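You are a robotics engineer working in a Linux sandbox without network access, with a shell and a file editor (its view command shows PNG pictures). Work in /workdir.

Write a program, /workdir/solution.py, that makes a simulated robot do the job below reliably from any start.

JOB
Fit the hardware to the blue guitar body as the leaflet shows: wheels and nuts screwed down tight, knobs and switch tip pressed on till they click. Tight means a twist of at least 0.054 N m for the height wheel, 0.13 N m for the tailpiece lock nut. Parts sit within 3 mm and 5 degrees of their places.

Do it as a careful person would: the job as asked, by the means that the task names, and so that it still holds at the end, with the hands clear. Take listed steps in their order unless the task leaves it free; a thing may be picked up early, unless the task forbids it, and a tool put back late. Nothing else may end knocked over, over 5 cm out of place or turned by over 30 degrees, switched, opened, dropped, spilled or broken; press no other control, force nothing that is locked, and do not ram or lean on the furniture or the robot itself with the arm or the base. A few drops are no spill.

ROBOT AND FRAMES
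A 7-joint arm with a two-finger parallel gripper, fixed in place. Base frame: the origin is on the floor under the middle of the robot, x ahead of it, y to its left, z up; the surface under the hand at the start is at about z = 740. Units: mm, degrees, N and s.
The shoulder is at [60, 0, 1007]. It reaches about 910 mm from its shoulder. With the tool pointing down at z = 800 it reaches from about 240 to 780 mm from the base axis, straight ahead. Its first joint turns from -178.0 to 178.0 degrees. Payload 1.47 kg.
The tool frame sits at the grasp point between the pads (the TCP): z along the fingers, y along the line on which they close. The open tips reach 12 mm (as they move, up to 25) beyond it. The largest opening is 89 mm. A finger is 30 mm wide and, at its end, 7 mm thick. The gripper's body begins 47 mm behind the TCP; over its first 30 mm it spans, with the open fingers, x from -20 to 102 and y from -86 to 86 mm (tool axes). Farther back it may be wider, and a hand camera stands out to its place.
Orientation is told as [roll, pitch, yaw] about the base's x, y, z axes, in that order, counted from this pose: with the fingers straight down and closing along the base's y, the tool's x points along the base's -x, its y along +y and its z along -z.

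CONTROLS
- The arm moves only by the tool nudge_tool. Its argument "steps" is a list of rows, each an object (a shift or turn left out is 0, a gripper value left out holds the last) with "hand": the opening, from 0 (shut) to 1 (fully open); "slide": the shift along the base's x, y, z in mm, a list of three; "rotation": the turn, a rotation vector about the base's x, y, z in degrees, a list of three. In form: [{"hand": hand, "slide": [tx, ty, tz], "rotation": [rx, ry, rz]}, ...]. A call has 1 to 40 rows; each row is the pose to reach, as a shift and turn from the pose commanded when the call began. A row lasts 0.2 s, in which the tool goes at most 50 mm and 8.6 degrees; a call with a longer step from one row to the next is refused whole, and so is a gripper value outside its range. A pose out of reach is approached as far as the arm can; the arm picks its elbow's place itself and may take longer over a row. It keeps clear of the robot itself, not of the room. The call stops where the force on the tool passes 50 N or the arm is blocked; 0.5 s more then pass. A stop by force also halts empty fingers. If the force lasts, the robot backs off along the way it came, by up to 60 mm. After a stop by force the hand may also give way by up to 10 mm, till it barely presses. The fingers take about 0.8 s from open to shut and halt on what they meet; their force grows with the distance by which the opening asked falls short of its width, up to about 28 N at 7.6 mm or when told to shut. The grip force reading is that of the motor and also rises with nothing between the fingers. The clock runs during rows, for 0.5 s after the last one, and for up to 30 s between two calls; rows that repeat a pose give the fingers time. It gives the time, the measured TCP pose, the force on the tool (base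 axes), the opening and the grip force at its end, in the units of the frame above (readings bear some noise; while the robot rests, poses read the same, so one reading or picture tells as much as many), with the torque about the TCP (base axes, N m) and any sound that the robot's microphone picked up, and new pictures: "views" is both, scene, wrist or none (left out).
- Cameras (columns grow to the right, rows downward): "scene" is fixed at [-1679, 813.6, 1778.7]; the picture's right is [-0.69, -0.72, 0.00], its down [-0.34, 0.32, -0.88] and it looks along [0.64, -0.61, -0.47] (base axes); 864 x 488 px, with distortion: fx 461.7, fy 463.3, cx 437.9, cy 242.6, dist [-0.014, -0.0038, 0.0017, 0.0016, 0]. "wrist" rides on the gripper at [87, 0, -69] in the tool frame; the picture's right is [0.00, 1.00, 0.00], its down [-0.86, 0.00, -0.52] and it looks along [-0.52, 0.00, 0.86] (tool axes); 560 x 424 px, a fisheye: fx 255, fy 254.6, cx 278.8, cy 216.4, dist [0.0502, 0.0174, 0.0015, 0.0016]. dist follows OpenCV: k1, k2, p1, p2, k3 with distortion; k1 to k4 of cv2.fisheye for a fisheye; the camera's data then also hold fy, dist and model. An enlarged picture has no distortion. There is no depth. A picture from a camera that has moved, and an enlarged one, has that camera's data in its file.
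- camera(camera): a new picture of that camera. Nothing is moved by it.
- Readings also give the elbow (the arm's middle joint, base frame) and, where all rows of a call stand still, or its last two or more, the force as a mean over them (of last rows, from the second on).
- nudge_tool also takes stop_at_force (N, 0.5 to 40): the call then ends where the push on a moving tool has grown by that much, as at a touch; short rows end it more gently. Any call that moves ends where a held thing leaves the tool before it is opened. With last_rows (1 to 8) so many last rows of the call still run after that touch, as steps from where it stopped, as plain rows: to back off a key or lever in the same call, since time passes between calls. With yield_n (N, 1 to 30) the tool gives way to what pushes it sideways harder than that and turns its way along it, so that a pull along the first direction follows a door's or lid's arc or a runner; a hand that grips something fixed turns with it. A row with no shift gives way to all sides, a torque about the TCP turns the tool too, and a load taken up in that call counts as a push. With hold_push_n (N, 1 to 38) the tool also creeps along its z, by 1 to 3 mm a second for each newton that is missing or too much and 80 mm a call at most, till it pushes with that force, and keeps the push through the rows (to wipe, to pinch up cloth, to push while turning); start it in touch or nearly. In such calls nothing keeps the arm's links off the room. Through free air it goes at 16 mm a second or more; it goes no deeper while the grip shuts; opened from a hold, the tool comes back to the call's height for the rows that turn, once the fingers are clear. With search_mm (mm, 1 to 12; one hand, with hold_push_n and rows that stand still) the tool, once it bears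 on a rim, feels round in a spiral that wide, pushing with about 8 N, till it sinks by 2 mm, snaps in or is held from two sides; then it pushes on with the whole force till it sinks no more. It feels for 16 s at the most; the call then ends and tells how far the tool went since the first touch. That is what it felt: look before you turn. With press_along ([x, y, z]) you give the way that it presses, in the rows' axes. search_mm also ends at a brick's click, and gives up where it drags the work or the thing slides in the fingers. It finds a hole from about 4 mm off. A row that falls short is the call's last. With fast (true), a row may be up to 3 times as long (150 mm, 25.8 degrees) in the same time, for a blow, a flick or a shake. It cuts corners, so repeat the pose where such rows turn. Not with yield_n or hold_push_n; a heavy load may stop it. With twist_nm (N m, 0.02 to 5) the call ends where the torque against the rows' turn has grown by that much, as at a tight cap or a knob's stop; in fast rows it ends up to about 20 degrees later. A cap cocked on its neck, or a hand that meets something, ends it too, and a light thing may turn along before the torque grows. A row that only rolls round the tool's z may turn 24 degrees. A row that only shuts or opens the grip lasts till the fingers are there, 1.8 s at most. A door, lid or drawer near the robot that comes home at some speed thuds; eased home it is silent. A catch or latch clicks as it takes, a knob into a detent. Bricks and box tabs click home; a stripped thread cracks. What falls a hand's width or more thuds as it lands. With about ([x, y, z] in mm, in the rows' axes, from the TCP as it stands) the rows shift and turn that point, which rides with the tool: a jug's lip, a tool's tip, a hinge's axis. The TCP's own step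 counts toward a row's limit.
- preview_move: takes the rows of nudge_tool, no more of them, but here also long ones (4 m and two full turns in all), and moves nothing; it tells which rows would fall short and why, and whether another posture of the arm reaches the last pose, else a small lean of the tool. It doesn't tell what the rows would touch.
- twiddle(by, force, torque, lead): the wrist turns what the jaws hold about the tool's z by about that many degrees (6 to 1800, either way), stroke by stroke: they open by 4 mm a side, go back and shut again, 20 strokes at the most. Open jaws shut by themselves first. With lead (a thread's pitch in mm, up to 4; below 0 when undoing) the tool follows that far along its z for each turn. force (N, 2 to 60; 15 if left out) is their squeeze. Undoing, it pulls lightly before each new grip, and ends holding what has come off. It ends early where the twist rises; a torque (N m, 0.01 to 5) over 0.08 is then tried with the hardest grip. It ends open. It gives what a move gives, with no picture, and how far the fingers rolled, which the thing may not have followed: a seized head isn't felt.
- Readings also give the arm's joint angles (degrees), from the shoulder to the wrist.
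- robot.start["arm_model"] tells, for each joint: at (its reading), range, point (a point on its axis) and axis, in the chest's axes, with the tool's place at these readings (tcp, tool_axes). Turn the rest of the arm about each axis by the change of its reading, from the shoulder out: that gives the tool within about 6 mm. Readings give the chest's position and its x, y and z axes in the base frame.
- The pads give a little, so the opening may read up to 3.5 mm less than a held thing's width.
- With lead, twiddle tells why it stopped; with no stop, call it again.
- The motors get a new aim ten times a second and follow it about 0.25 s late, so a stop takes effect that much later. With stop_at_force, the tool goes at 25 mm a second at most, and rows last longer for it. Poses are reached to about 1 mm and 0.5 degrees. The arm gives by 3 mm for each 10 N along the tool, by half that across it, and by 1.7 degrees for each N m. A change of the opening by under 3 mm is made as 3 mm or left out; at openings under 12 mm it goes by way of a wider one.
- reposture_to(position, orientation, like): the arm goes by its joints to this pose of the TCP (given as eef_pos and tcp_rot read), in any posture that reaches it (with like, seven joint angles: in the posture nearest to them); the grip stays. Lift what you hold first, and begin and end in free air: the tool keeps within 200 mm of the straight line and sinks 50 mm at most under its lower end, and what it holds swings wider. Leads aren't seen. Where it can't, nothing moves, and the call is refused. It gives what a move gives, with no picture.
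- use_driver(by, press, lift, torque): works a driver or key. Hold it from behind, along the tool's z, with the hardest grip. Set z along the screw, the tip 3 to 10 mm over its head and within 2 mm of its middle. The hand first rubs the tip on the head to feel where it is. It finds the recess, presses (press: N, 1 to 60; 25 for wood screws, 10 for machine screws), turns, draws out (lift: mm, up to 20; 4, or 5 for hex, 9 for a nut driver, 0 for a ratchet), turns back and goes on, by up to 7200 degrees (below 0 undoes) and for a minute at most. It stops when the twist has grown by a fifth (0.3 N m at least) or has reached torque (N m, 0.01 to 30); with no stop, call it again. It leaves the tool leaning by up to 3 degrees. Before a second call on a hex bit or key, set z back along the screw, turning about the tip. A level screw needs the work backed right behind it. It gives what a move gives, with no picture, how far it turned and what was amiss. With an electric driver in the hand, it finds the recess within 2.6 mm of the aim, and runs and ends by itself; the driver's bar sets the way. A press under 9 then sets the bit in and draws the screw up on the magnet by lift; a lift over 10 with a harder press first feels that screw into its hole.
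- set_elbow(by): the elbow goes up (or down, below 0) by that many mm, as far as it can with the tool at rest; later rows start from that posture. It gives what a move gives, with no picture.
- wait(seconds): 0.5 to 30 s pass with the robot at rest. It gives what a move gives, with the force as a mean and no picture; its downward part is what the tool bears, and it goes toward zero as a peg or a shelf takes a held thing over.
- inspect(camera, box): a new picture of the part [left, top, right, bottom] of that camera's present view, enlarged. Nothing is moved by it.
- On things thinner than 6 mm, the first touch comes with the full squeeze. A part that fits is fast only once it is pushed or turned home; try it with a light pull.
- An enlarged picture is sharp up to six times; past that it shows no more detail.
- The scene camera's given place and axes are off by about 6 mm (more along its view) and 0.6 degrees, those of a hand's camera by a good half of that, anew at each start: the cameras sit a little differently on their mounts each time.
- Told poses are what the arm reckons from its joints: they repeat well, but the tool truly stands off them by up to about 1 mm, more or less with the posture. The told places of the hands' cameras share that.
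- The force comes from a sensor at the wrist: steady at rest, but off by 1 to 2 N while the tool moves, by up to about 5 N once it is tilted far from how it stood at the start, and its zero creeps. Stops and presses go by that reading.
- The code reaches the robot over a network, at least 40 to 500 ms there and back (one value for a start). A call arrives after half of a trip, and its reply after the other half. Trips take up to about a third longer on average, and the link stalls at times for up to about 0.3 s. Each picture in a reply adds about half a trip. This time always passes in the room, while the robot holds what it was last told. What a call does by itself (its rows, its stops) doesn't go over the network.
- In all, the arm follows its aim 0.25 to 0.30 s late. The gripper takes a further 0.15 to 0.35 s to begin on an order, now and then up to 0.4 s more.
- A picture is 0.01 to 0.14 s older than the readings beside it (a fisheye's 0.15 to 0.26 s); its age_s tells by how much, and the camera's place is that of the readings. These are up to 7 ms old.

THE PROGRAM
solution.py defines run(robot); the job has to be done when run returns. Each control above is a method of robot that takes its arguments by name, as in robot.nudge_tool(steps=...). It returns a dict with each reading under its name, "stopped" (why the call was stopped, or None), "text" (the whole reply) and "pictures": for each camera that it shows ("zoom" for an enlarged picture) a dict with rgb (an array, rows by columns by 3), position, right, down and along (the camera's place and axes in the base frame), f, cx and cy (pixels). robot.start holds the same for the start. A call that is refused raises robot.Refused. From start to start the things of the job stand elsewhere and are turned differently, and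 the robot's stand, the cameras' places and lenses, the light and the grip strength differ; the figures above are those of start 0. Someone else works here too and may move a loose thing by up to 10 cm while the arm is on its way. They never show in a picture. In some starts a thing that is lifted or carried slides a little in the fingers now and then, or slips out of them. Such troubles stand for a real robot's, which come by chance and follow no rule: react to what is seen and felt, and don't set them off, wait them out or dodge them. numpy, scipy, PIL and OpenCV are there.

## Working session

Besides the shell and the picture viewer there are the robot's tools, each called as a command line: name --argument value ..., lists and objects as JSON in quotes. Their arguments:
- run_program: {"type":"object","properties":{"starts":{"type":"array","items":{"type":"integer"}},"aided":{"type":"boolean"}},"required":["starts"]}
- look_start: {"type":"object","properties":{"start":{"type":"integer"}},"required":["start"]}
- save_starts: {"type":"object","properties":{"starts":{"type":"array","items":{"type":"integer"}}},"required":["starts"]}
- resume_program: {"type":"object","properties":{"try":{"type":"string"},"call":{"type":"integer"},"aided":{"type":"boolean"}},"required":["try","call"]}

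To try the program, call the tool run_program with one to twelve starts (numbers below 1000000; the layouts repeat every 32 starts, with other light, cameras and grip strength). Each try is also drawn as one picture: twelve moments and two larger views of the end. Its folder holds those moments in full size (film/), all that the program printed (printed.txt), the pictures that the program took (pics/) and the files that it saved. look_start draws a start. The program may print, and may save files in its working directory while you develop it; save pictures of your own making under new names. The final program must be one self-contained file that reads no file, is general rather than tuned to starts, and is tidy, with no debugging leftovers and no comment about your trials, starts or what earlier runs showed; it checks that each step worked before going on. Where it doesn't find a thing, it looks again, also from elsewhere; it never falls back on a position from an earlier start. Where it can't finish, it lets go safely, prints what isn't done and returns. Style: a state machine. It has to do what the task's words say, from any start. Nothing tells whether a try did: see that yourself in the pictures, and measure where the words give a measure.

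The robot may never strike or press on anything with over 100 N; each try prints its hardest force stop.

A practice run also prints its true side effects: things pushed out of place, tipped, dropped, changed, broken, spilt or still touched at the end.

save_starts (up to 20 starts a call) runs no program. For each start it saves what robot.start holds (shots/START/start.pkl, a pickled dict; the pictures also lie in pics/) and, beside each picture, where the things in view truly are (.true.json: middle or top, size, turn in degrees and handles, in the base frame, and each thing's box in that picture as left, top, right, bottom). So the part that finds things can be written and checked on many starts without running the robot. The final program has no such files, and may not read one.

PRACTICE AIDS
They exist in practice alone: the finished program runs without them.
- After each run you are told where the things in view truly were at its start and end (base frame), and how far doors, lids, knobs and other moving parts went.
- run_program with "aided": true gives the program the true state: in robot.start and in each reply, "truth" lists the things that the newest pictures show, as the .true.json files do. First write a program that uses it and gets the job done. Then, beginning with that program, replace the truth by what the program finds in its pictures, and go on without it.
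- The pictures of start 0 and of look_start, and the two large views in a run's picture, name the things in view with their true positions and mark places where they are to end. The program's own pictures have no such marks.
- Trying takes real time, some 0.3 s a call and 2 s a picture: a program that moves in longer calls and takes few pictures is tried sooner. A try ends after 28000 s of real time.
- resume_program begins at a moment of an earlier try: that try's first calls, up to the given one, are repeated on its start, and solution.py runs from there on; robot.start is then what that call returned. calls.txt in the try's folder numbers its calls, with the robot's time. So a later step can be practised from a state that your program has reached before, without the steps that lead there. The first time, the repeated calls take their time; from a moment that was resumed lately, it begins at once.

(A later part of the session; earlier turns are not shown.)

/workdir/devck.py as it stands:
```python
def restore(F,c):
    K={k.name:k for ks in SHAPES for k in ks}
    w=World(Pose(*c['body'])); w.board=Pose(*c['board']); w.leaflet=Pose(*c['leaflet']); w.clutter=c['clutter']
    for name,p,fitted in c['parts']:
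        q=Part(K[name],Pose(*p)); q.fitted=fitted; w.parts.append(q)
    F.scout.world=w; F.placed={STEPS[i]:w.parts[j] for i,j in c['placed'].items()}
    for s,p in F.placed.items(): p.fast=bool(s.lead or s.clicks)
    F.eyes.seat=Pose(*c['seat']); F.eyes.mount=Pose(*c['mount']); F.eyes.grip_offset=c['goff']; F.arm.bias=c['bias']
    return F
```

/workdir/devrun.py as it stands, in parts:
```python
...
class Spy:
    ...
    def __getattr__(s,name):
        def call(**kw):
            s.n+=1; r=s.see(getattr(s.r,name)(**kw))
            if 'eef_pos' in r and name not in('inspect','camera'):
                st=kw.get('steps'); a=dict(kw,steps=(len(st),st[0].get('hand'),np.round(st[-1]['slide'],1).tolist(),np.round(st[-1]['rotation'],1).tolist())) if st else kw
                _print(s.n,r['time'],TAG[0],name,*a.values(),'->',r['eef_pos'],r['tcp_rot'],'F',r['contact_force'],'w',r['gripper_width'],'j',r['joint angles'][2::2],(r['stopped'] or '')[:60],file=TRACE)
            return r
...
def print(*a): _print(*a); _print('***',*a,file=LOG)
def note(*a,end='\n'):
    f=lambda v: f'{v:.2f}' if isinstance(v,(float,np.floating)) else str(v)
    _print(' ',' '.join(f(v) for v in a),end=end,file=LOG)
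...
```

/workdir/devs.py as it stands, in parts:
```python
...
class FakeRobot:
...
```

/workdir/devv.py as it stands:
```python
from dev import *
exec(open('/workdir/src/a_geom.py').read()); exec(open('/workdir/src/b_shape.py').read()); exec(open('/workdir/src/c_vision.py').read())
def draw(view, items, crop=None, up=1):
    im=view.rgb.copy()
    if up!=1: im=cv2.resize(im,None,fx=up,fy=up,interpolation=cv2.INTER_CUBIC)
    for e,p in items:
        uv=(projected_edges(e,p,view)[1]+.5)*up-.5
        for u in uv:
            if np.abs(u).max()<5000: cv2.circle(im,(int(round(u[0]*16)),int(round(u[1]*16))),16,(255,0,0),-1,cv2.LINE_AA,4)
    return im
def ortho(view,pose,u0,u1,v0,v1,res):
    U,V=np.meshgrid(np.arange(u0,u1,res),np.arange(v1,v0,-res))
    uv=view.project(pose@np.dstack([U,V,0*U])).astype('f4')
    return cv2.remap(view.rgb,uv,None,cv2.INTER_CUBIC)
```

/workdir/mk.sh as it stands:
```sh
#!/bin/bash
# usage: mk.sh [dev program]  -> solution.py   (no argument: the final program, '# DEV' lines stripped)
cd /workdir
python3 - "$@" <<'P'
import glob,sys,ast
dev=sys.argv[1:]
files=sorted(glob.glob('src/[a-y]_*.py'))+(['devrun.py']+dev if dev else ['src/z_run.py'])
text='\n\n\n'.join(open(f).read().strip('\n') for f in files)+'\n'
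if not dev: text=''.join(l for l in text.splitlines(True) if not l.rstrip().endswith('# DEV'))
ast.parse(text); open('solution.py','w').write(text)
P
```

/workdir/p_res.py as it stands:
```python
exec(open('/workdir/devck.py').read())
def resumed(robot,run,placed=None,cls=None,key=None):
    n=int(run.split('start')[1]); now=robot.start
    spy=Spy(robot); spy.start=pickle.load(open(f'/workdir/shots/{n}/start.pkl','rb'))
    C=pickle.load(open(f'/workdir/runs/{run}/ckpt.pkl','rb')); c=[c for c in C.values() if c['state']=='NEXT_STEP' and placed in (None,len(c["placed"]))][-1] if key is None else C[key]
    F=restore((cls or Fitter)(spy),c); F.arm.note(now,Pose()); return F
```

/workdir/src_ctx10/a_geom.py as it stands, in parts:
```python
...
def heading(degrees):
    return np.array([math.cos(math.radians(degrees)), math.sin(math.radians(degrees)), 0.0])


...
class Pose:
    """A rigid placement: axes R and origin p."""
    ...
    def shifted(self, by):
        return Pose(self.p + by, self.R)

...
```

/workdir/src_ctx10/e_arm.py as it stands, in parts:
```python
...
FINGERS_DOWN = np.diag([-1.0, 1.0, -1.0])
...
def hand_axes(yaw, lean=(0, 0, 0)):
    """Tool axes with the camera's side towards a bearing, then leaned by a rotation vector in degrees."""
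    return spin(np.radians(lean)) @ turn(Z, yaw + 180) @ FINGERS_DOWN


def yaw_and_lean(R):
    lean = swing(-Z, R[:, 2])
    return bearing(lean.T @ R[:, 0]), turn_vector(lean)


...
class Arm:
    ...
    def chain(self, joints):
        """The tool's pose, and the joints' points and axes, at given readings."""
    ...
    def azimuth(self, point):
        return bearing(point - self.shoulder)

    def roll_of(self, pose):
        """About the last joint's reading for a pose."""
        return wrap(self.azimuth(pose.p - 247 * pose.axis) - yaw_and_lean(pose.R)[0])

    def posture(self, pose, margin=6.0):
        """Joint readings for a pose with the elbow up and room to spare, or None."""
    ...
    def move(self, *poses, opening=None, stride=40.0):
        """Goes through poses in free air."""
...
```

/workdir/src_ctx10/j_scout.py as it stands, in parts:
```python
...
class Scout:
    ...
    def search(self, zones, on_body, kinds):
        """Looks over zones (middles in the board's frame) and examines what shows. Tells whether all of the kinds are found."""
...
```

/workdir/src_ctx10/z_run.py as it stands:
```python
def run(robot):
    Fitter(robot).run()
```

```bash
cd /workdir; sed -n '758,770p' runs/038_start206/calls.txt | cut -c1-330; for r in runs/038_*; do echo "== $r"; ./lg2 $(basename $r) 700 | grep -A1 -e "HOVER switch tip | in" | sed 's/HOVER switch tip//; s/ \[[^]]*\] push/ push/g' | cut -c1-420; done; cat t_why.py; cat devs.py
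```

```text
758 2300.0 s set_elbow
759 2301.8 s nudge_tool
760 2304.5 s nudge_tool
761 2306.9 s nudge_tool
762 2308.1 s set_elbow
763 2309.3 s nudge_tool
764 2313.8 s nudge_tool
765 2315.7 s set_elbow
766 2316.9 s nudge_tool
767 2320.0 s nudge_tool
768 2323.6 s nudge_tool
769 2324.8 s set_elbow
770 2326.0 s nudge_tool
== runs/038_start192
[778 2289s]  | in hand [-3.21 0.29 -0.09] 0.78 free [-3.15 0.29 -0.11] 0.26 |
[783 2302s] RESTAGE switch tip | set down short 0.60 lean 0.00 T 33.80 [317.07 59.21 28.76] | plan [322.6 42.3 4.7] T89 | way 0 |
--
[800 2348s]  | in hand [ 0. -0.26 -0.51] 0.67 free [ 0.38 -0.29 -0.62] 0.76 | place [-0.26 -0.22 0.08] 0.67 322.00 | poke (0, 0) off [0.58 0.08] touch 22.28 push 20.24 push 17.37 [ 0.5 -0.3 3.9] | lowered 17.33 room 6.00 [0.8 1. 1.7] |
[812 2377s] PRESS switch tip | press touch 16.93 | !! 816 heard: snap | press 20 11.33 [-2.8 -5.5 15.8] 1 |
== runs/038_start193
[796 2298s]  | in hand [-0. 0.04 -0.75] 0.76 free [-0.67 0.04 -0.69] -0.69 true [-0.8 0.2 -0.9] 0 | place [-0.18 0.51 0.51] 0.68 301.10 | poke (0, 0) off [0.32 0.38] touch 20.88 push 19.52 push 18.56 [ 0.5 -1. 3.8] | lowered 17.28 room 7.50 [0.4 0.7 0.3] |
[808 2325s] PRESS switch tip | press touch 17.30 | !! 811 heard: snap | press 20 11.70 [-0.6 -0.9 0.9] 1 |
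== runs/038_start195
[785 2495s]  | in hand [-0. 0.07 0.06] 0.55 free [-0.45 0.09 0.21] -0.75 | place [0.3 0.46 0.01] 0.63 303.60 | poke (0, 0) off [ 0.43 -0.38] touch 19.63 push 17.37 [-2.1 0.5 2.7] | lowered 17.03 room 6.00 [-0.6 -0.7 0.5] |
[797 2526s] PRESS switch tip | press touch 17.02 | !! 801 heard: snap | press 20 11.12 [-4.5 -0.5 16.1] 1 |
== runs/038_start196
[774 2374s]  | in hand [-0. -0.08 -0.83] 0.68 free [-0.51 -0.08 -0.8 ] -0.62 | place [ 0.34 -0.3 -0.01] 0.73 320.60 | poke (0, 0) off [-0.58 -0.31] touch 21.61 push 19.75 push 18.95 [2.1 1.7 2.7] | lowered 17.75 room 7.50 [ 2.6 1.9 -0.9] |
[786 2402s] PRESS switch tip | press touch 17.38 | !! 790 heard: snap | press 20 10.98 [-0.6 -1.4 11.6] 1 |
== runs/038_start197
[798 2322s]  | in hand [ 0. 0.01 -0.11] 0.81 free [ 0.05 0.02 -0.16] 0.96 | place [ 0.32 0.64 -0.62] 0.68 321.60 | poke (0, 0) off [ 0.26 -0.49] touch 22.05 push 20.39 push 17.97 [-0.8 -3.8 4.8] | lowered 17.68 room 6.50 [ 0.7 -0.2 -0.3] |
[812 2354s] PRESS switch tip | press touch 17.28 | !! 816 heard: snap | press 20 11.18 [-2. -6. 13.8] 1 |
== runs/038_start198
[821 2457s]  | in hand [0. 0.04 0.24] 0.83 free [0.5 0.04 0.15] -0.17 | place [ 0.8 -0.03 -0.71] 0.66 316.60 | poke (0, 0) off [ 0.41 -0.23] touch 22.08 push 21.75 [-0.6 0.6 0.1] | poke (1.1, 0) off [2.47 1.25] touch 21.68 push 21.52 [1.6 1. 5.1] | poke (-1.1, 0) off [-1.44 0.56] touch 19.58 push 19.05 [ 1. -1.7 3. ] | lowered 17.79 room 8.00 [ 0.6 0.2 -1.4] |
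[841 2501s] PRESS switch tip | press touch 7.47 |
--
[1001 2878s]  | in hand [ 0. -0.09 0.23] 0.72 free [ 0.36 -0.09 0.15] 0.14 | place [-0.41 -0.9 -0.1 ] 0.71 318.60 | poke (0, 0) off [-0.14 0.02] touch 21.46 push 19.76 push 17.67 [-0.4 -1.2 2.5] | lowered 17.30 room 6.50 [-0.2 0.5 -0.4] |
[1013 2904s] PRESS switch tip | press touch 17.07 | !! 1018 heard: snap | press 20 11.17 [-4. -4.2 14.9] 1 |
== runs/038_start199
[828 2487s]  | in hand [-0. -0.24 0.36] 0.72 free [-0.61 -0.26 0.49] -0.35 | place [ 0.44 0.12 -0.65] 0.60 322.30 | poke (0, 0) off [ 0.73 -0.05] touch 21.80 push 19.98 push 17.48 [-2.5 0.2 3.8] | lowered 17.44 room 5.00 [-0.9 0.2 1.1] |
[842 2519s] PRESS switch tip | press touch 17.17 | !! 847 heard: snap | press 20 11.17 [-2.6 -5.2 15.8] 1 |
== runs/038_start200
[731 2341s]  | in hand [-0. -0.12 0.07] 0.73 free [-0.27 -0.15 0.1 ] 0.46 | place [ 0.41 -0.16 -0.44] 0.63 303.00 | poke (0, 0) off [0.25 0.17] touch 22.09 push 21.76 [ 0.6 -0.5 0.7] | poke (1.1, 0) off [1.81 0.38] touch 21.73 push 21.73 [ 0.7 -0.1 1.2] | poke (-1.1, 0) off [-0.26 0.2 ] touch 19.59 push 19.37 [ 0.3 -1.3 3.9] | lowered 16.89 room 8.00 [ 0.3 -0.4 0.2] |
[753 2389s] PRESS switch tip | press touch 17.09 | !! 757 heard: snap | press 20 11.29 [-2.6 -5.7 15.5] 1 |
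== runs/038_start201
[761 2218s]  | in hand [-0. 0.13 -0.59] 0.80 free [-0.63 0.24 -0.49] 0.28 | place [ 0.36 0.29 -0.05] 0.68 301.60 | poke (0, 0) off [-0.03 -0.33] touch 21.96 push 21.81 [ 2. -0.5 5.6] | poke (1.1, 0) off [-1.46 0.25] touch 20.93 push 19.53 push 17.97 [-4.3 -4.8 5.4] | lowered 17.35 room 6.50 [-0.6 -2.7 0.7] |
[780 2258s] PRESS switch tip | press touch 17.50 | !! 784 heard: snap | press 20 11.40 [-4.7 -3.1 14.3] 1 |
== runs/038_start204
[715 2031s]  | in hand [ 0. -0.05 -0.63] 0.75 free [ 0.39 -0.1 -0.7 ] -0.27 | place [ 0.25 -0.03 -0. ] 0.66 322.10 | poke (0, 0) off [-0.2 0.15] touch 21.90 push 21.81 [2.3 0.7 2.4] | poke (1.1, 0) off [1.99 0.4 ] touch 21.56 push 21.62 [ 1.5 -0.9 5.9] | poke (-1.1, 0) off [-1.02 -0.12] touch 19.05 [3.3 0.7 3.6] | lowered 18.05 room 8.00 [ 2.5 0.5 -1.3] |
[739 2077s] PRESS switch tip | press touch 20.60 | press 20 6.30 [0.5 0.1 0.5] 0 | press 29 6.00 [-3.1 0. 10.8] 0 | press 38 6.20 [-9.3 -0.4 26.5] 0 |*** Trouble in PRESS: the arm did not get where it was sent (None) |
--
[799 2217s]  | in hand [ 0. 0.04 -0.12] 0.70 free [ 0.87 0.01 -0.3 ] -0.00 | place [ 0.62 0.27 -0.37] 0.67 318.60 | poke (0, 0) off [0.51 0.07] touch 22.15 push 19.83 push 17.76 [-0.9 0.9 3.8] | lowered 17.58 room 6.50 [ 1. -0.1 0.6] |
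[811 2241s] PRESS switch tip | press touch 17.60 | !! 815 heard: snap | press 20 11.50 [-5.8 -0.5 16.4] 1 |
== runs/038_start205
== runs/038_start206
[907 2520s]  | in hand [-0. -0.15 0.37] 0.77 free [-0.61 -0.17 0.5 ] 0.09 | place [ 0.62 -0.05 -0.78] 0.66 325.00 | poke (0, 0) off [-0.43 -0.29] touch 22.31 push 19.74 push 17.98 [-0.6 1.5 2.5] | lowered 17.68 room 6.50 [-0.4 0.8 0. ] |
[918 2545s] PRESS switch tip | press touch 17.40 | !! 922 heard: snap | press 20 11.41 [-7.1 1. 14.2] 1 |
from t_mc import *
for seed in map(int,sys.argv[1:]):
    n,w,arm,eyes,k,st,p,mode,gap=make(seed); P=Planner(arm,eyes,w,p,st,[],0)
    print(seed,k.name,mode,w.board.local(p.centre).round(1),'leaflet',w.leaflet.local(p.centre).round(0),'shoulder',w.board.local(arm.shoulder).round())
    C=collections.Counter(); best=[]
    for axes,line,width,cost in P.approaches(p,range(-60,61,10)):
        held=axes.T@swing(line,axes[:,1])@p.pose.R; gc=grip_cost(k,held,OFFSETS)
        for off in OFFSETS[gc<np.inf]:
            waist=p.pose@(Z*k.waist); tool=Pose(waist-axes@(off+Z*tip_reach(width)),axes)
            op=width+5; ends,rest=hand_points(round(op))
            e=P.relief.clearance(tool@ends,0)
            if e<.5: C['ends']+=1; continue
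            pts=tool@rest; c=pts[:,2]-P.relief.at(pts,3)-1.5
            if c.min()<.5:
                i=c.argmin(); b=w.board.local(pts[i]); C['rest '+('leaflet' if b[1]>195 else 'body')]+=1; best.append((c.min(),rest[i].round(),b.round(),angle(tool.axis,-Z),off,P.arm_fits(tool))); continue
            if abs(arm.roll_of(tool))>172: C['roll']+=1; continue
            if plan_distance(tool.p,arm.shoulder)<200: C['near']+=1; continue
            if arm.posture(tool,3) is None: C['posture']+=1; continue
            if arm.posture(tool.shifted(Z*70),1.5) is None: C['posture up']+=1; continue
            if not P.arm_fits(tool): C['forearm']+=1; continue
            C['ok']+=1
    print(C)
    for b in sorted([b for b in best if b[-1]],key=lambda b:-b[0])[:4]: print('  ',*b)
# dev: load all sources
from dev import *
import glob as _g, time, re
for _f in sorted(_g.glob('/workdir/src/[a-y]_*.py')): exec(compile(open(_f).read(),_f,'exec'))
exec(open('/workdir/devv.py').read().split('\n',2)[2])
exec([l for l in open('/workdir/devrun.py') if l.startswith('KINDS')][0])
np.set_printoptions(precision=2,suppress=True,linewidth=200)
LAY=json.load(open('/workdir/layouts.json'))
class FakeRobot:
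    def __init__(s,n): s.start=pickle.load(open(f'/workdir/shots/{n}/start.pkl','rb'))
def tool_of(s): return Pose(s['eef'],Rotation.from_euler('xyz',s['rpy'],degrees=True).as_matrix()@FINGERS_DOWN)
SEAT=Pose([86.6,0,-68.6],np.array([[0,1,0],[-.8563,0,-.5165],[-.5165,0,.8563]]).T)
def V(s,mount=None): return View(s,SEAT,mount or Pose(),s['width'])
exec(open('/workdir/devck.py').read())
def note(*a,end='\n'): print(*a,end=end)
def offline(run,placed):
    C=pickle.load(open(f'/workdir/runs/{run}/ckpt.pkl','rb')); c=[c for c in C.values() if c['state']=='NEXT_STEP' and len(c['placed'])==placed][-1]
    F=restore(Fitter(FakeRobot(int(run.split('start')[1])%32)),c); F.step=STEPS[placed]; F.part=F.loose(F.step.kind)[0]
    return F
def replay(run,which=0):
    """Fitter at checkpoint number `which`, and a function call numbers -> views"""
    C=pickle.load(open(f'/workdir/runs/{run}/ckpt.pkl','rb')); F=restore(Fitter(FakeRobot(int(run.split('start')[1])%32)),list(C.values())[which]); d=data(run)
    F.world.board=Pose(*list(C.values())[-1]['board'])
    if not F.world.parts: F.world.parts=[Part(kind,F.world.board@Pose((*at,STAND_HEIGHT))) for at,kind,_ in STANDS if kind]
    return F,lambda lo,hi=None:[View(s,F.eyes.seat,F.eyes.mount,s['width']) for s in d['shots'] if lo<=s['call']<=(hi or lo) and s['cam']=='zoom']
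```

```bash
cd /workdir; cat > t_tip.py <<'E'
from devs import *
import sys
for run in sorted(_g for _g in glob.glob('runs/0[23][08]_start*') if _g[5:8] in ('030','038')):
    L=[l for l in open(run+'/trace.txt') if 'INSERT switch tip' in l]
    if not L: continue
    print(run); F0=None; last=-9
    for l in L:
        n=int(l.split()[0]); m=re.search(r"nudge_tool \((\d+), (\S+), (\[.*?\]), (\[.*?\])\) (\S*) ?-> (\[.*?\]) (\[.*?\]) F (\[.*?\])",l)
        if not m: continue
        R=Rotation.from_euler('xyz',eval(m[7]),degrees=True).as_matrix()@FINGERS_DOWN; H=hand_axes(yaw_and_lean(R)[0]); F=H.T@np.array(eval(m[8]))*[1,1,-1]
        if n>last+5: F0=F; print('  ',end='')
        last=n
        if m[5] in('8',) or m[5] not in('','3','12'): print(f"{m[5][:3]}:{(F-F0).round(1)} z{eval(m[6])[2]:.1f}",end=' ')
    print()
E
./py t_tip.py 2>&1 | sed 's/  */ /g' | cut -c1-260; awk '$1>=821 && $1<=841' runs/038_start198/trace.txt | cut -c1-200 | sed 's/switch tip nudge_tool//'
```

```text
runs/030_start160
 8:[-1.7 1.3 3.6] z836.3 8:[-0.4 -0.3 2.9] z834.4 2.3:[-0.7 -0.6 0.6] z834.3 
runs/030_start162
 8:[-0.8 1.1 2.5] z836.5 2.8:[-0.6 0.2 -0.3] z834.3 
runs/030_start163
 8:[0.7 3.1 2. ] z835.2 8:[1.6 1.5 3.8] z833.5 2.0:[0.8 0.4 0.3] z833.2 
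runs/030_start170
 8:[-2. -3.1 4. ] z837.7 8:[-2.6 -1.4 4.7] z835.0 2.0:[-2.4 -0.6 1.2] z834.7 
runs/030_start171
 8:[-0.5 -2. -0.1] z838.5 8:[ 0.3 -0.8 2.2] z838.2 8:[-1.4 -0.4 1.4] z837.6 8:[-3. -0.4 2.4] z836.0 2.5:[-1.8 0.2 -0.9] z834.4 
runs/030_start173
 8:[-0.4 -0.2 2.7] z837.4 8:[0.5 1. 5.4] z835.4 2.0:[0.4 1.1 1.4] z835.0 
runs/030_start175
 8:[-2. -0.1 3.1] z837.2 8:[-2. 1. 2.7] z835.0 2.6:[-0.8 -0.4 1. ] z834.9 
runs/038_start192
 8:[ 1.3 -0.3 2.7] z837.1 8:[ 0.7 -0.1 3.2] z834.3 2.1:[ 0.4 -1.4 1. ] z834.3 
runs/038_start193
 8:[-2.2 2.2 2.1] z837.5 8:[-1.6 0.2 4.9] z836.5 2.0:[-0.4 1.3 1.4] z835.3 
runs/038_start195
 8:[ 0.5 -2.7 2.6] z834.5 2.7:[-0.7 -1.1 0.4] z834.2 
runs/038_start196
 8:[-1.6 0.5 2.8] z836.4 8:[0.1 0.2 3.8] z835.6 2.0:[0.2 0.8 0.2] z834.4 
runs/038_start197
 8:[-2.8 -2.2 2.5] z837.4 8:[-3.3 -2.4 4.8] z835.2 2.0:[-0.4 0.3 -0.3] z834.8 
runs/038_start198
 8:[-0.1 -0.2 0.1] z838.3 8:[1.4 1.8 5.1] z838.1 8:[-1.3 2.3 3. ] z835.6 2.0:[ 0.3 1.2 -1.4] z834.3 8:[-0.5 -1.6 1.2] z836.5 8:[-0.3 1.6 3.1] z834.3 2.0:[0.5 0.1 0.2] z834.0 
runs/038_start199
 8:[-1.5 -2.4 2.7] z835.8 8:[-2.6 0. 3.5] z833.3 2.0:[-1.1 -0.5 0.8] z833.3 
runs/038_start200
 8:[-0.2 0.3 0.2] z838.2 8:[-0.1 -0.1 0.7] z838.4 8:[-1. 1.1 3.4] z836.0 2.0:[-0.7 0.3 -0.3] z833.6 
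runs/038_start201
 8:[-1.1 0.9 5.7] z839.0 8:[-3.7 -0.7 3.3] z836.8 8:[-6. -2.5 5.5] z835.2 2.0:[-2.5 -0.1 0.8] z834.7 
runs/038_start204
 8:[1.1 0.5 2.3] z839.4 8:[-0.5 2. 5.8] z839.4 2.0:[ 0.9 -0.8 -1.4] z835.9 8:[-2.7 0.5 3.2] z836.5 8:[-2.1 -0. 3.5] z834.5 2.0:[0.1 0.2 0.3] z834.4 
runs/038_start206
 8:[ 0.2 -2.5 3. ] z836.2 8:[-0.1 -0.9 3.1] z834.4 2.3:[ 0.3 -0.3 0.6] z834.1 
821 2457.3 PICK  (13, None, [-0.0, 0.0, 32.0], [0.0, 0.0, 0.0]) 12 -> [629.2, 30.2, 812.2] [0.2, 54.7, -140.2] F [0.6, 0.7, -0.1] w 9.2 j [27.3, 104.4, -146.0] 
822 2465.2 HOVER  (34, None, [-208.3, 385.0, 114.8], [-58.0, 67.2, 2.1]) -> [420.2, 415.8, 926.8] [0.1, -33.9, -137.8] F [-0.1, 0.8, 0.1] w 9.2 j [12.5, -5.4, 9.6] 
824 2467.9 HOVER  (7, None, [0.2, -0.1, -75.0], [0.0, 0.0, -0.0]) -> [420.9, 415.2, 851.6] [0.1, -33.8, -137.8] F [-0.3, 0.7, 0.1] w 9.2 j [12.5, -5.5, 9.6] 
826 2470.3 INSERT  (5, None, [5.4, -7.2, 0.0], [0.0, 0.0, -25.0]) -> [426.6, 408.6, 852.2] [0.0, -33.9, -162.8] F [-0.1, 0.7, 0.0] w 9.2 j [11.5, 6.3, 27.0] 
827 2473.2 INSERT  (10, None, [-0.1, -0.1, -13.6], [0.0, 0.0, 0.0]) 3 -> [426.8, 408.1, 838.7] [0.0, -33.9, -162.8] F [-0.4, 0.5, 0.4] w 9.2 j [11.4, 6.1, 26.6] 
828 2475.0 INSERT  (7, None, [-0.1, 0.0, -3.1], [0.0, 0.0, 0.0]) 3 -> [426.8, 408.1, 838.7] [0.0, -33.9, -162.8] F [-0.5, 0.9, 0.5] w 9.2 j [11.4, 6.1, 26.7] stopped in row 5: the
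829 2477.1 INSERT  (8, None, [-12.3, 13.0, -3.0], [0.0, 0.0, 50.0]) 8 -> [419.8, 417.4, 838.3] [-0.2, -34.1, -134.0] F [-0.6, 0.6, 0.1] w 9.2 j [12.6, -7.2, 6.7] stopped in row 6:
830 2478.3 INSERT  (2, None, [0.0, 0.0, 2.0], [-0.0, -0.0, -0.0]) -> [420.8, 416.8, 840.3] [-0.1, -34.1, -134.2] F [-0.3, 0.7, 0.0] w 9.2 j [12.5, -7.1, 6.8] 
831 2480.1 INSERT  (5, None, [7.4, -8.7, 0.0], [0.1, -0.1, -28.7]) -> [429.0, 407.7, 840.7] [-0.1, -33.8, -162.9] F [-0.1, 0.7, 0.2] w 9.2 j [11.4, 6.2, 26.7] 
832 2481.3 INSERT  (2, None, [-1.6, 0.2, -2.1], [0.0, 0.0, 0.0]) 3 -> [427.0, 407.8, 838.3] [-0.1, -33.9, -162.8] F [-0.6, 0.6, 0.3] w 9.2 j [11.5, 6.2, 26.7] 
833 2483.3 INSERT  (7, None, [0.1, 0.2, -3.0], [0.0, 0.0, 0.0]) 3 -> [427.1, 407.8, 838.3] [-0.1, -33.9, -162.8] F [-0.5, 0.8, 0.5] w 9.2 j [11.5, 6.2, 26.7] stopped in row 5: the
834 2486.0 INSERT  (8, None, [-12.9, 13.3, -3.0], [0.0, 0.0, 50.0]) 8 -> [413.8, 422.4, 838.1] [0.1, -34.0, -112.8] F [1.6, 1.0, 5.1] w 9.2 j [13.4, -16.9, -8.5] 
835 2487.2 INSERT  (2, None, [0.0, 0.0, 2.2], [-0.0, -0.0, -0.0]) -> [413.3, 422.0, 838.1] [0.0, -34.0, -112.8] F [0.4, 1.3, 2.7] w 9.2 j [13.4, -16.8, -8.5] 
836 2489.8 INSERT  (8, None, [11.2, -14.0, 0.0], [0.0, 0.1, -50.0]) -> [425.1, 407.2, 837.6] [-0.3, -33.9, -162.7] F [0.5, 1.0, 0.6] w 9.2 j [11.3, 6.5, 26.5] 
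837 2491.9 INSERT  (6, None, [0.0, 0.1, -2.7], [0.0, 0.0, 0.0]) 3 -> [425.1, 407.4, 836.2] [-0.3, -33.9, -162.7] F [-0.3, 0.6, 0.8] w 9.2 j [11.3, 6.4, 26.4] stopped in row 6: the
838 2493.9 INSERT  (6, None, [-12.6, 13.4, -2.1], [-0.0, -0.0, 50.0]) 8 -> [413.3, 420.4, 835.6] [-0.1, -34.1, -113.0] F [1.0, -1.7, 3.0] w 9.2 j [13.3, -16.7, -8.4] 
839 2495.4 INSERT  (4, None, [0.0, -0.0, -5.0], [0.0, 0.0, 0.0]) 2.0999999999999996 -> [413.1, 420.7, 834.3] [0.2, -34.2, -112.9] F [0.6, 0.2, -1.4] w 9.2 j [13.3, -16.9, -8.4] st
840 2497.2 INSERT  (3, 0.16310461192350956, [0.0, 0.0, 0.0], [0.0, 0.0, 0.0]) -> [412.5, 421.2, 835.5] [-0.4, -34.1, -112.6] F [-0.1, 0.6, 0.1] w 14.4 j [13.4, -16.6, -8.6] 
841 2500.6 INSERT  (13, None, [0.2, -0.1, 32.0], [0.0, 0.0, 0.0]) 12 -> [412.4, 421.3, 867.1] [-0.4, -34.1, -112.6] F [-0.2, 0.5, 0.0] w 14.4 j [13.4, -16.4, -9.3] 
```

```bash
cd /workdir; cat > t_j.py <<'E'
import glob,re,sys
for run in sorted(glob.glob('runs/030_start*')+glob.glob('runs/038_start*')):
    rows=[(int(l.split()[0]),l.split()[2],eval(re.search(r" j (\[.*?\])",l)[1]),'reposture' in l,'set_elbow' in l) for l in open(run+'/trace.txt')]
    big=[(n,s,j) for n,s,j,_,_ in rows if abs(j[0])>70]; 
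    print(run[5:],'max j3',max(abs(r[2][0]) for r in rows),'max j5',max(abs(r[2][1]) for r in rows),'elbow',sum(r[4] for r in rows),'repost',[(r[0],rows[i-2][2],r[2]) for i,r in enumerate(rows) if r[3]][:3],'first>70',big[:1])
E
./py t_j.py | cut -c1-330; ./py - <<'E'
from devs import *
r=FakeRobot(14); print(r.start['arm_model']); 
E
```

```text
030_start160 max j3 69.5 max j5 103.0 elbow 56 repost [] first>70 []
030_start161 max j3 45.4 max j5 32.6 elbow 27 repost [] first>70 []
030_start162 max j3 47.3 max j5 93.9 elbow 41 repost [] first>70 []
030_start163 max j3 54.8 max j5 94.4 elbow 66 repost [] first>70 []
030_start165 max j3 174.7 max j5 84.3 elbow 99 repost [] first>70 [(949, 'PICK', [-117.8, 7.2, -120.6])]
030_start166 max j3 50.1 max j5 118.1 elbow 61 repost [] first>70 []
030_start169 max j3 57.9 max j5 133.0 elbow 44 repost [] first>70 []
030_start170 max j3 45.7 max j5 123.5 elbow 58 repost [] first>70 []
030_start171 max j3 64.0 max j5 33.3 elbow 73 repost [] first>70 []
030_start173 max j3 47.0 max j5 100.2 elbow 42 repost [] first>70 []
030_start174 max j3 44.4 max j5 51.6 elbow 44 repost [] first>70 []
030_start175 max j3 72.3 max j5 101.7 elbow 47 repost [] first>70 [(786, 'PICK', [-72.3, -47.5, 112.7])]
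038_start192 max j3 48.1 max j5 91.1 elbow 66 repost [] first>70 []
038_start193 max j3 50.3 max j5 54.6 elbow 41 repost [] first>70 []
038_start195 max j3 70.9 max j5 130.5 elbow 62 repost [] first>70 [(786, 'HOVER', [-70.9, 23.5, -65.7])]
038_start196 max j3 41.4 max j5 54.5 elbow 46 repost [] first>70 []
038_start197 max j3 53.3 max j5 65.4 elbow 74 repost [] first>70 []
038_start198 max j3 77.0 max j5 130.7 elbow 79 repost [] first>70 [(806, 'PICK', [77.0, 79.4, -148.8])]
038_start199 max j3 52.5 max j5 143.6 elbow 61 repost [] first>70 []
038_start200 max j3 53.1 max j5 48.7 elbow 53 repost [] first>70 []
038_start201 max j3 174.4 max j5 101.6 elbow 52 repost [(615, [-130.2, -56.4, 14.0], [-3.9, -0.1, -0.2])] first>70 [(604, 'PICK', [-110.8, 21.1, -91.0])]
038_start204 max j3 150.1 max j5 118.8 elbow 65 repost [(720, [-144.3, 74.2, -116.4], [-9.2, 0.1, -0.2])] first>70 [(709, 'PICK', [-110.8, -0.7, -84.2])]
038_start205 max j3 41.7 max j5 124.3 elbow 43 repost [] first>70 []
038_start206 max j3 173.9 max j5 176.5 elbow 58 repost [(867, [-173.9, -176.5, -174.8], [-20.6, 0.1, -0.2])] first>70 [(751, 'PICK', [-125.6, -31.4, -39.9])]
{'at': [-40.64, -14.58, 14.0, 109.05, 3.45, 84.98, 152.46], 'range': [[-175.0, 175.0], [-116.0, 118.0], [-175.0, 175.0], [-3.0, 181.0], [-175.0, 175.0], [-95.0, 178.0], [-175.0, 175.0]], 'point': [[60.0, 0.0, 0.0], [60.0, 0.0, 0.0], [4.0, 48.0, 283.6], [49.7, 25.6, 296.4], [360.8, -130.1, 344.4], [360.8, -130.1, 344.4], [428.5, -165.2, 247.6]], 'axis': [[0.0, 0.0, 1.0], [0.6513, 0.7588, 0.0], [-0.1911, 0.164, 0.9678], [0.4542, 0.8888, -0.0609], [0.8849, -0.458, -0.0849], [0.4596, 0.8881, -0.0009], [0.0019, -0.002, -1.0]], 'slides': [False, False, False, False, False, False, False], 'tcp': [428.7, -165.5, 97.8], 'tool_axes': [[-1.0, -0.0031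, -0.0019], [-0.0031, 1.0, -0.002], [0.0019, -0.002, -1.0]]}
```

save_starts --starts '[206,205,204,198]'

```text
shots/206: start.pkl, pics/000_scene.true.json, pics/000_wrist.true.json
shots/205: start.pkl, pics/000_scene.true.json, pics/000_wrist.true.json
shots/204: start.pkl, pics/000_scene.true.json, pics/000_wrist.true.json
shots/198: start.pkl, pics/000_scene.true.json, pics/000_wrist.true.json
```

```bash
cd /workdir; awk '$1>=600 && $1<=617' runs/038_start201/trace.txt | cut -c1-200 | sed 's/nudge_tool//; s/F \[[^]]*\]//';  awk '$1>=707 && $1<=722' runs/038_start204/trace.txt | cut -c1-200| sed 's/nudge_tool//; s/F \[[^]]*\]//'
sed -i "s/r\['joint angles'\]\[2::2\]/np.round(r['joint angles']).astype(int).tolist()/" devrun.py
cat > x_tangle.py <<'E'
def run(robot):
    F=resumed(robot,'038_start206',17); w,arm=F.world,F.arm
    note('joints',arm.joints,'usual',arm.posture(arm.tool,0))
    def rep(pose,like,tag):
        rpy=Rotation.from_matrix(pose.R@FINGERS_DOWN.T).as_euler('xyz',degrees=True)
        try:
            arm.note(robot.reposture_to(position=(pose.p+arm.bias).tolist(),orientation=rpy.tolist(),like=list(map(float,like))),pose); note(tag,'OK',arm.joints); return True
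        except robot.Refused as e: note(tag,'REFUSED',str(e)[:400]); return False
    az=arm.azimuth(arm.tool.p); rest=Pose(arm.shoulder+485*heading(az)+25*Z,hand_axes(az))
    arm.move(arm.aim.shifted(Z*155)); note('up',arm.joints,'usual',arm.posture(arm.tool,0))
    for pose,tag in ((rest,'rest'),(arm.aim,'same'),(Pose(rest.p,hand_axes(az-arm.roll_of(arm.tool))),'rest roll'),(Pose(rest.p,arm.aim.R),'rest lean'),(rest.shifted(Z*100),'rest high'),(rest.shifted(-Z*70),'rest low'),(Pose(arm.aim.p,rest.R),'upright here')):
        q=arm.posture(pose,0)
        if q is None: note(tag,'none'); continue
        q0=arm.joints.copy(); P=np.array([arm.chain(q0+(q-q0)*s)[0].p for s in np.linspace(0,1,21)]); line=np.linspace(P[0],P[-1],200)
        note(tag,'model: off line',np.linalg.norm(P[:,None]-line,axis=2).min(1).max(),'sink',min(P[0,2],P[-1,2])-P[:,2].min(),q)
        if rep(pose,q,tag): break
E
./mk.sh p_res.py x_tangle.py
```

```text
600 1839.2 CHECK amber knob  (7, None, [-110.3, 46.0, -0.0], [-0.0, -0.0, 12.5]) -> [275.5, 60.8, 922.7] [0.3, 0.0, -167.9]  w 88.8 j [8.6, 7.0, -2.6] 
602 1842.0 CHECK amber knob  (9, None, [0.5, -91.0, 0.1], [0.1, -0.0, -25.9]) -> [276.1, -30.6, 923.0] [0.1, 0.1, 166.5]  w 88.8 j [1.4, 1.1, 4.5] 
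604 1848.9 PICK amber knob  (18, 0.3824521934758155, [402.7, -178.7, -123.1], [-5.3, -59.9, 15.4]) -> [679.4, -208.6, 800.4] [0.2, 59.8, -176.5]  w 34.1 j [-110.8, 21.1, 
605 1851.3 PICK amber knob set_elbow 300 -> [679.1, -208.5, 800.5] [0.3, 60.3, -176.4]  w 34.1 j [-174.4, -45.5, 11.4] 
607 1856.4 PICK amber knob  (20, None, [-0.2, -0.1, -29.2], [0.0, 0.0, 0.0]) 2.5 -> [678.7, -208.9, 771.1] [0.3, 60.3, -176.4]  w 34.1 j [-153.0, -35.9, -13.6] 
608 1858.6 PICK amber knob  (7, None, [0.0, 0.0, -3.0], [0.0, 0.0, 0.0]) 2.5 -> [678.7, -208.8, 767.7] [0.3, 60.3, -176.5]  w 34.1 j [-153.1, -35.8, -13.8] 
609 1860.5 PICK amber knob  (3, 0.0, [0.0, 0.0, 0.0], [0.0, 0.0, 0.0]) -> [678.7, -208.9, 767.8] [0.3, 60.3, -176.4]  w 24.4 j [-153.1, -35.8, -13.8] 
610 1863.8 PICK amber knob  (13, None, [-0.0, 0.1, 32.0], [0.0, 0.0, 0.0]) 12 -> [678.3, -208.9, 800.2] [0.3, 60.2, -176.5]  w 24.4 j [-150.7, -35.7, -12.6] 
611 1865.0 RESTAGE amber knob set_elbow 300 -> [678.5, -208.9, 800.3] [0.3, 60.2, -176.4]  w 24.4 j [-159.2, -40.6, -2.6] 
612 1867.0 RESTAGE amber knob  (6, None, [-0.1, -0.1, 167.1], [-0.0, -0.0, 0.0]) -> [678.1, -208.7, 967.6] [0.3, 60.2, -176.4]  w 24.4 j [-130.2, -56.4, 14.0] 
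614 1869.8 RESTAGE amber knob  (10, None, [-158.5, 53.3, 64.9], [8.2, 60.0, -19.9]) -> [519.5, -155.5, 1031.8] [0.1, -0.1, 161.4]  w 24.4 j [-86.0, -26.1, 19.8] 
615 1872.8 RESTAGE amber knob reposture_to [519.9418655482522, -155.56201093670106, 1032.1004872696687] [0, 0, 161.40737460428767] [-18.59929881117378, 1.1680903745041944, -0.0001306350370105049, 104.
616 1877.4 RESTAGE amber knob  (18, None, [97.9, -55.4, -217.8], [6.0, 17.0, -1.4]) -> [617.7, -211.5, 814.3] [0.1, -18.0, 160.0]  w 24.4 j [-0.7, 0.2, -0.9] 
617 1882.1 RESTAGE amber knob  (20, None, [0.0, 0.1, -29.7], [0.0, 0.0, 0.0]) 2.5 -> [617.8, -210.5, 784.4] [0.1, -18.0, 160.1]  w 24.4 j [-0.7, 0.3, -0.8] 
707 2010.2 CHECK switch ring  (11, None, [-23.4, -59.1, 0.1], [0.1, 0.0, -44.9]) -> [399.3, 61.7, 914.4] [-0.1, 0.1, 135.2]  w 88.8 j [19.8, 8.9, 47.7] 
709 2017.0 PICK switch tip  (23, 0.2137232845894263, [-35.2, -491.5, -101.7], [-23.8, -50.7, 36.2]) -> [364.0, -430.0, 812.1] [0.0, 55.1, 174.5]  w 18.3 j [-110.8, -0.7, 
710 2019.2 PICK switch tip set_elbow 300 -> [364.5, -429.7, 812.5] [0.0, 55.1, 174.6]  w 18.3 j [-141.7, 83.7, -141.9] 
712 2024.3 PICK switch tip  (21, None, [-0.1, 0.0, -31.4], [0.0, 0.0, 0.0]) 2.5 -> [363.7, -429.5, 781.2] [-0.1, 55.0, 174.5]  w 18.3 j [-141.7, 85.3, -147.2] 
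713 2026.1 PICK switch tip  (7, None, [0.1, -0.1, -3.0], [0.0, 0.0, 0.0]) 2.5 -> [363.7, -429.4, 779.9] [0.0, 55.0, 174.6]  w 18.3 j [-141.7, 85.3, -147.4] stopped in row
714 2028.0 PICK switch tip  (3, 0.0, [0.0, 0.0, 0.0], [0.0, 0.0, 0.0]) -> [363.7, -429.4, 779.8] [0.0, 55.0, 174.6]  w 9.3 j [-141.7, 85.3, -147.4] 
715 2031.3 PICK switch tip  (13, None, [0.0, 0.0, 32.0], [0.0, 0.0, 0.0]) 12 -> [364.3, -429.1, 812.2] [0.0, 55.0, 174.6]  w 9.3 j [-139.6, 83.0, -141.8] 
716 2032.5 HOVER switch tip set_elbow 300 -> [364.3, -429.2, 812.0] [0.0, 55.0, 174.6]  w 9.3 j [-150.1, 86.2, -142.3] 
717 2034.2 HOVER switch tip  (5, None, [0.2, 0.3, 154.9], [-0.0, 0.0, 0.0]) -> [364.4, -429.1, 966.5] [0.0, 55.1, 174.6]  w 9.3 j [-144.3, 74.2, -116.4] 
719 2037.2 HOVER switch tip  (11, None, [-23.4, 32.9, 65.1], [28.3, 49.0, -45.3]) -> [341.1, -396.6, 1031.9] [0.2, -0.1, 125.4]  w 9.3 j [-125.6, -2.3, 1.7] 
720 2040.5 HOVER switch tip reposture_to [340.9174773567735, -396.30240357920627, 1031.8993917098082] [0, 0, 125.40395486190909] [-54.607680897126436, 1.149298879122871, -0.00023224564839896894, 104.9
721 2047.6 HOVER switch tip  (32, None, [200.7, 445.3, -104.8], [14.7, 32.0, 58.1]) -> [541.6, 49.2, 926.9] [-0.2, -33.6, -174.9]  w 9.3 j [18.6, -7.4, 6.6] 
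```

resume_program --try "038_start206" --call 757 --aided true

```text
start 206: the program ran to its end; ended at 2302 s after 8 calls; force stops 1, the hardest at 50 N; side effects: body switch tip is still touched; picture: runs/040_start206/film.png
truly, at the start (base frame, mm): gold humbucker middle [645.0, 405.0, 761.0], turned -77.0 degrees; pickup ring middle [486.0, 340.0, 764.0], turned -90.0 degrees; black humbucker middle [596.0, 190.0, 766.0], turned -53.0 degrees; pickup ring middle [486.0, 260.0, 764.0], turned -90.0 degrees; saddle bridge middle [337.0, 395.0, 757.0], turned -48.0 degrees; tailpiece middle [371.0, 270.0, 758.0], turned -90.0 degrees; tailpiece spacer middle [418.0, -340.0, 765.0], turned -90.0 degrees; tailpiece spacer middle [418.0, -395.0, 765.0], turned -90.0 degrees; switch ring middle [386.0, -465.0, 762.0], turned -90.0 degrees; height wheel middle [361.0, -340.0, 764.0], turned -90.0 degrees; tailpiece lock nut middle [299.0, -165.0, 748.0], turned -93.0 degrees; height wheel middle [361.0, -395.0, 764.0], turned -90.0 degrees; tailpiece lock nut middle [559.0, -392.0, 758.0], turned -108.0 degrees; amber speed knob middle [677.0, -292.0, 747.0], turned 106.0 degrees; amber speed knob middle [322.0, -354.0, 760.0], turned -160.0 degrees; black speed knob middle [516.0, -383.0, 760.0], turned 26.0 degrees
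truly, at the end (base frame, mm): gold humbucker middle [487.0, 27.0, 794.0], turned 90.0 degrees; pickup ring middle [487.0, 27.0, 800.0], turned -90.0 degrees; black humbucker middle [486.0, -75.0, 794.0], turned -90.0 degrees; pickup ring middle [487.0, -75.0, 800.0], turned -90.0 degrees; saddle bridge middle [487.0, -119.0, 811.0], turned -90.0 degrees; tailpiece middle [486.0, -163.0, 810.0], turned -90.0 degrees; tailpiece spacer middle [528.0, -163.0, 801.0], turned -101.0 degrees; tailpiece spacer middle [446.0, -163.0, 801.0], turned -103.0 degrees; switch ring middle [570.0, 47.0, 798.0], turned -50.0 degrees; height wheel middle [523.0, -119.0, 801.0], turned -72.0 degrees; tailpiece lock nut middle [445.0, -163.0, 821.0], turned -16.0 degrees; height wheel middle [449.0, -119.0, 801.0], turned -61.0 degrees; tailpiece lock nut middle [527.0, -163.0, 821.0], turned -142.0 degrees; amber speed knob middle [410.0, -187.0, 806.0], turned -80.0 degrees; amber speed knob middle [398.0, -135.0, 806.0], turned -107.0 degrees; black speed knob middle [374.0, -217.0, 806.0], turned 51.0 degrees
```

```bash
cd /workdir; cat runs/039_start206/log.txt
```

```text
cat: runs/039_start206/log.txt: No such file or directory
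```

```bash
cd /workdir && cat runs/040_start206/log.txt | cut -c1-400 | head -80; cat x_tangle.py; wc -l src/*.py
```

```text
  joints [  66.5  -38.2 -149.3  141.2  -55.7  -36.9   -8.1] usual [ -67.82   14.93   -0.21  137.81  119.11   37.25 -150.76]
  up [  52.3  -14.5 -135.4  130.   -98.5  -35.1   52. ] usual [ -65.43   -8.43   -0.5   140.22   90.11   30.28 -114.37]
  rest model: off line 199.49 sink 0.00 [-59.22   1.17   0.   104.84  -0.03  73.98   0.11]
  rest REFUSED it found no way there; nothing moved
  same model: off line 180.36 sink 0.02 [ -65.4    -8.45   -0.51  140.25   90.12   30.26 -114.37]
  same REFUSED it found no way there; nothing moved
  rest roll model: off line 199.41 sink 0.00 [-59.22   1.11   0.   104.91  -0.01  73.95 -48.9 ]
  rest roll REFUSED it found no way there; nothing moved
  rest lean model: off line 160.09 sink 0.00 [-66.49 -19.94  -0.47 142.44  74.75  32.24 -97.21]
  rest lean REFUSED it found no way there; nothing moved
  rest high model: off line 220.09 sink 0.00 [-59.22   2.95   0.    86.35  -0.03  90.68   0.1 ]
  rest high REFUSED it found no way there; nothing moved
  rest low model: off line 185.95 sink 0.00 [-59.22   3.26   0.   113.95  -0.03  62.77   0.12]
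  rest low REFUSED it found no way there; nothing moved
  upright here model: off line 203.85 sink 0.00 [-59.23   7.27   0.   108.25  -0.03  64.46   0.11]
  upright here REFUSED it found no way there; nothing moved
def run(robot):
    F=resumed(robot,'038_start206',17); w,arm=F.world,F.arm
    note('joints',arm.joints,'usual',arm.posture(arm.tool,0))
    def rep(pose,like,tag):
        rpy=Rotation.from_matrix(pose.R@FINGERS_DOWN.T).as_euler('xyz',degrees=True)
        try:
            arm.note(robot.reposture_to(position=(pose.p+arm.bias).tolist(),orientation=rpy.tolist(),like=list(map(float,like))),pose); note(tag,'OK',arm.joints); return True
        except robot.Refused as e: note(tag,'REFUSED',str(e)[:400]); return False
    az=arm.azimuth(arm.tool.p); rest=Pose(arm.shoulder+485*heading(az)+25*Z,hand_axes(az))
    arm.move(arm.aim.shifted(Z*155)); note('up',arm.joints,'usual',arm.posture(arm.tool,0))
    for pose,tag in ((rest,'rest'),(arm.aim,'same'),(Pose(rest.p,hand_axes(az-arm.roll_of(arm.tool))),'rest roll'),(Pose(rest.p,arm.aim.R),'rest lean'),(rest.shifted(Z*100),'rest high'),(rest.shifted(-Z*70),'rest low'),(Pose(arm.aim.p,rest.R),'upright here')):
        q=arm.posture(pose,0)
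        if q is None: note(tag,'none'); continue
        q0=arm.joints.copy(); P=np.array([arm.chain(q0+(q-q0)*s)[0].p for s in np.linspace(0,1,21)]); line=np.linspace(P[0],P[-1],200)
        note(tag,'model: off line',np.linalg.norm(P[:,None]-line,axis=2).min(1).max(),'sink',min(P[0,2],P[-1,2])-P[:,2].min(),q)
        if rep(pose,q,tag): break
    93 src/a_geom.py
    96 src/b_shape.py
   189 src/c_vision.py
   160 src/d_parts.py
   230 src/e_arm.py
   155 src/f_world.py
    88 src/g_eyes.py
    74 src/h_body.py
   169 src/i_find.py
   189 src/j_scout.py
   299 src/k_plan.py
   521 src/m_fit.py
     2 src/z_run.py
  2265 total
```

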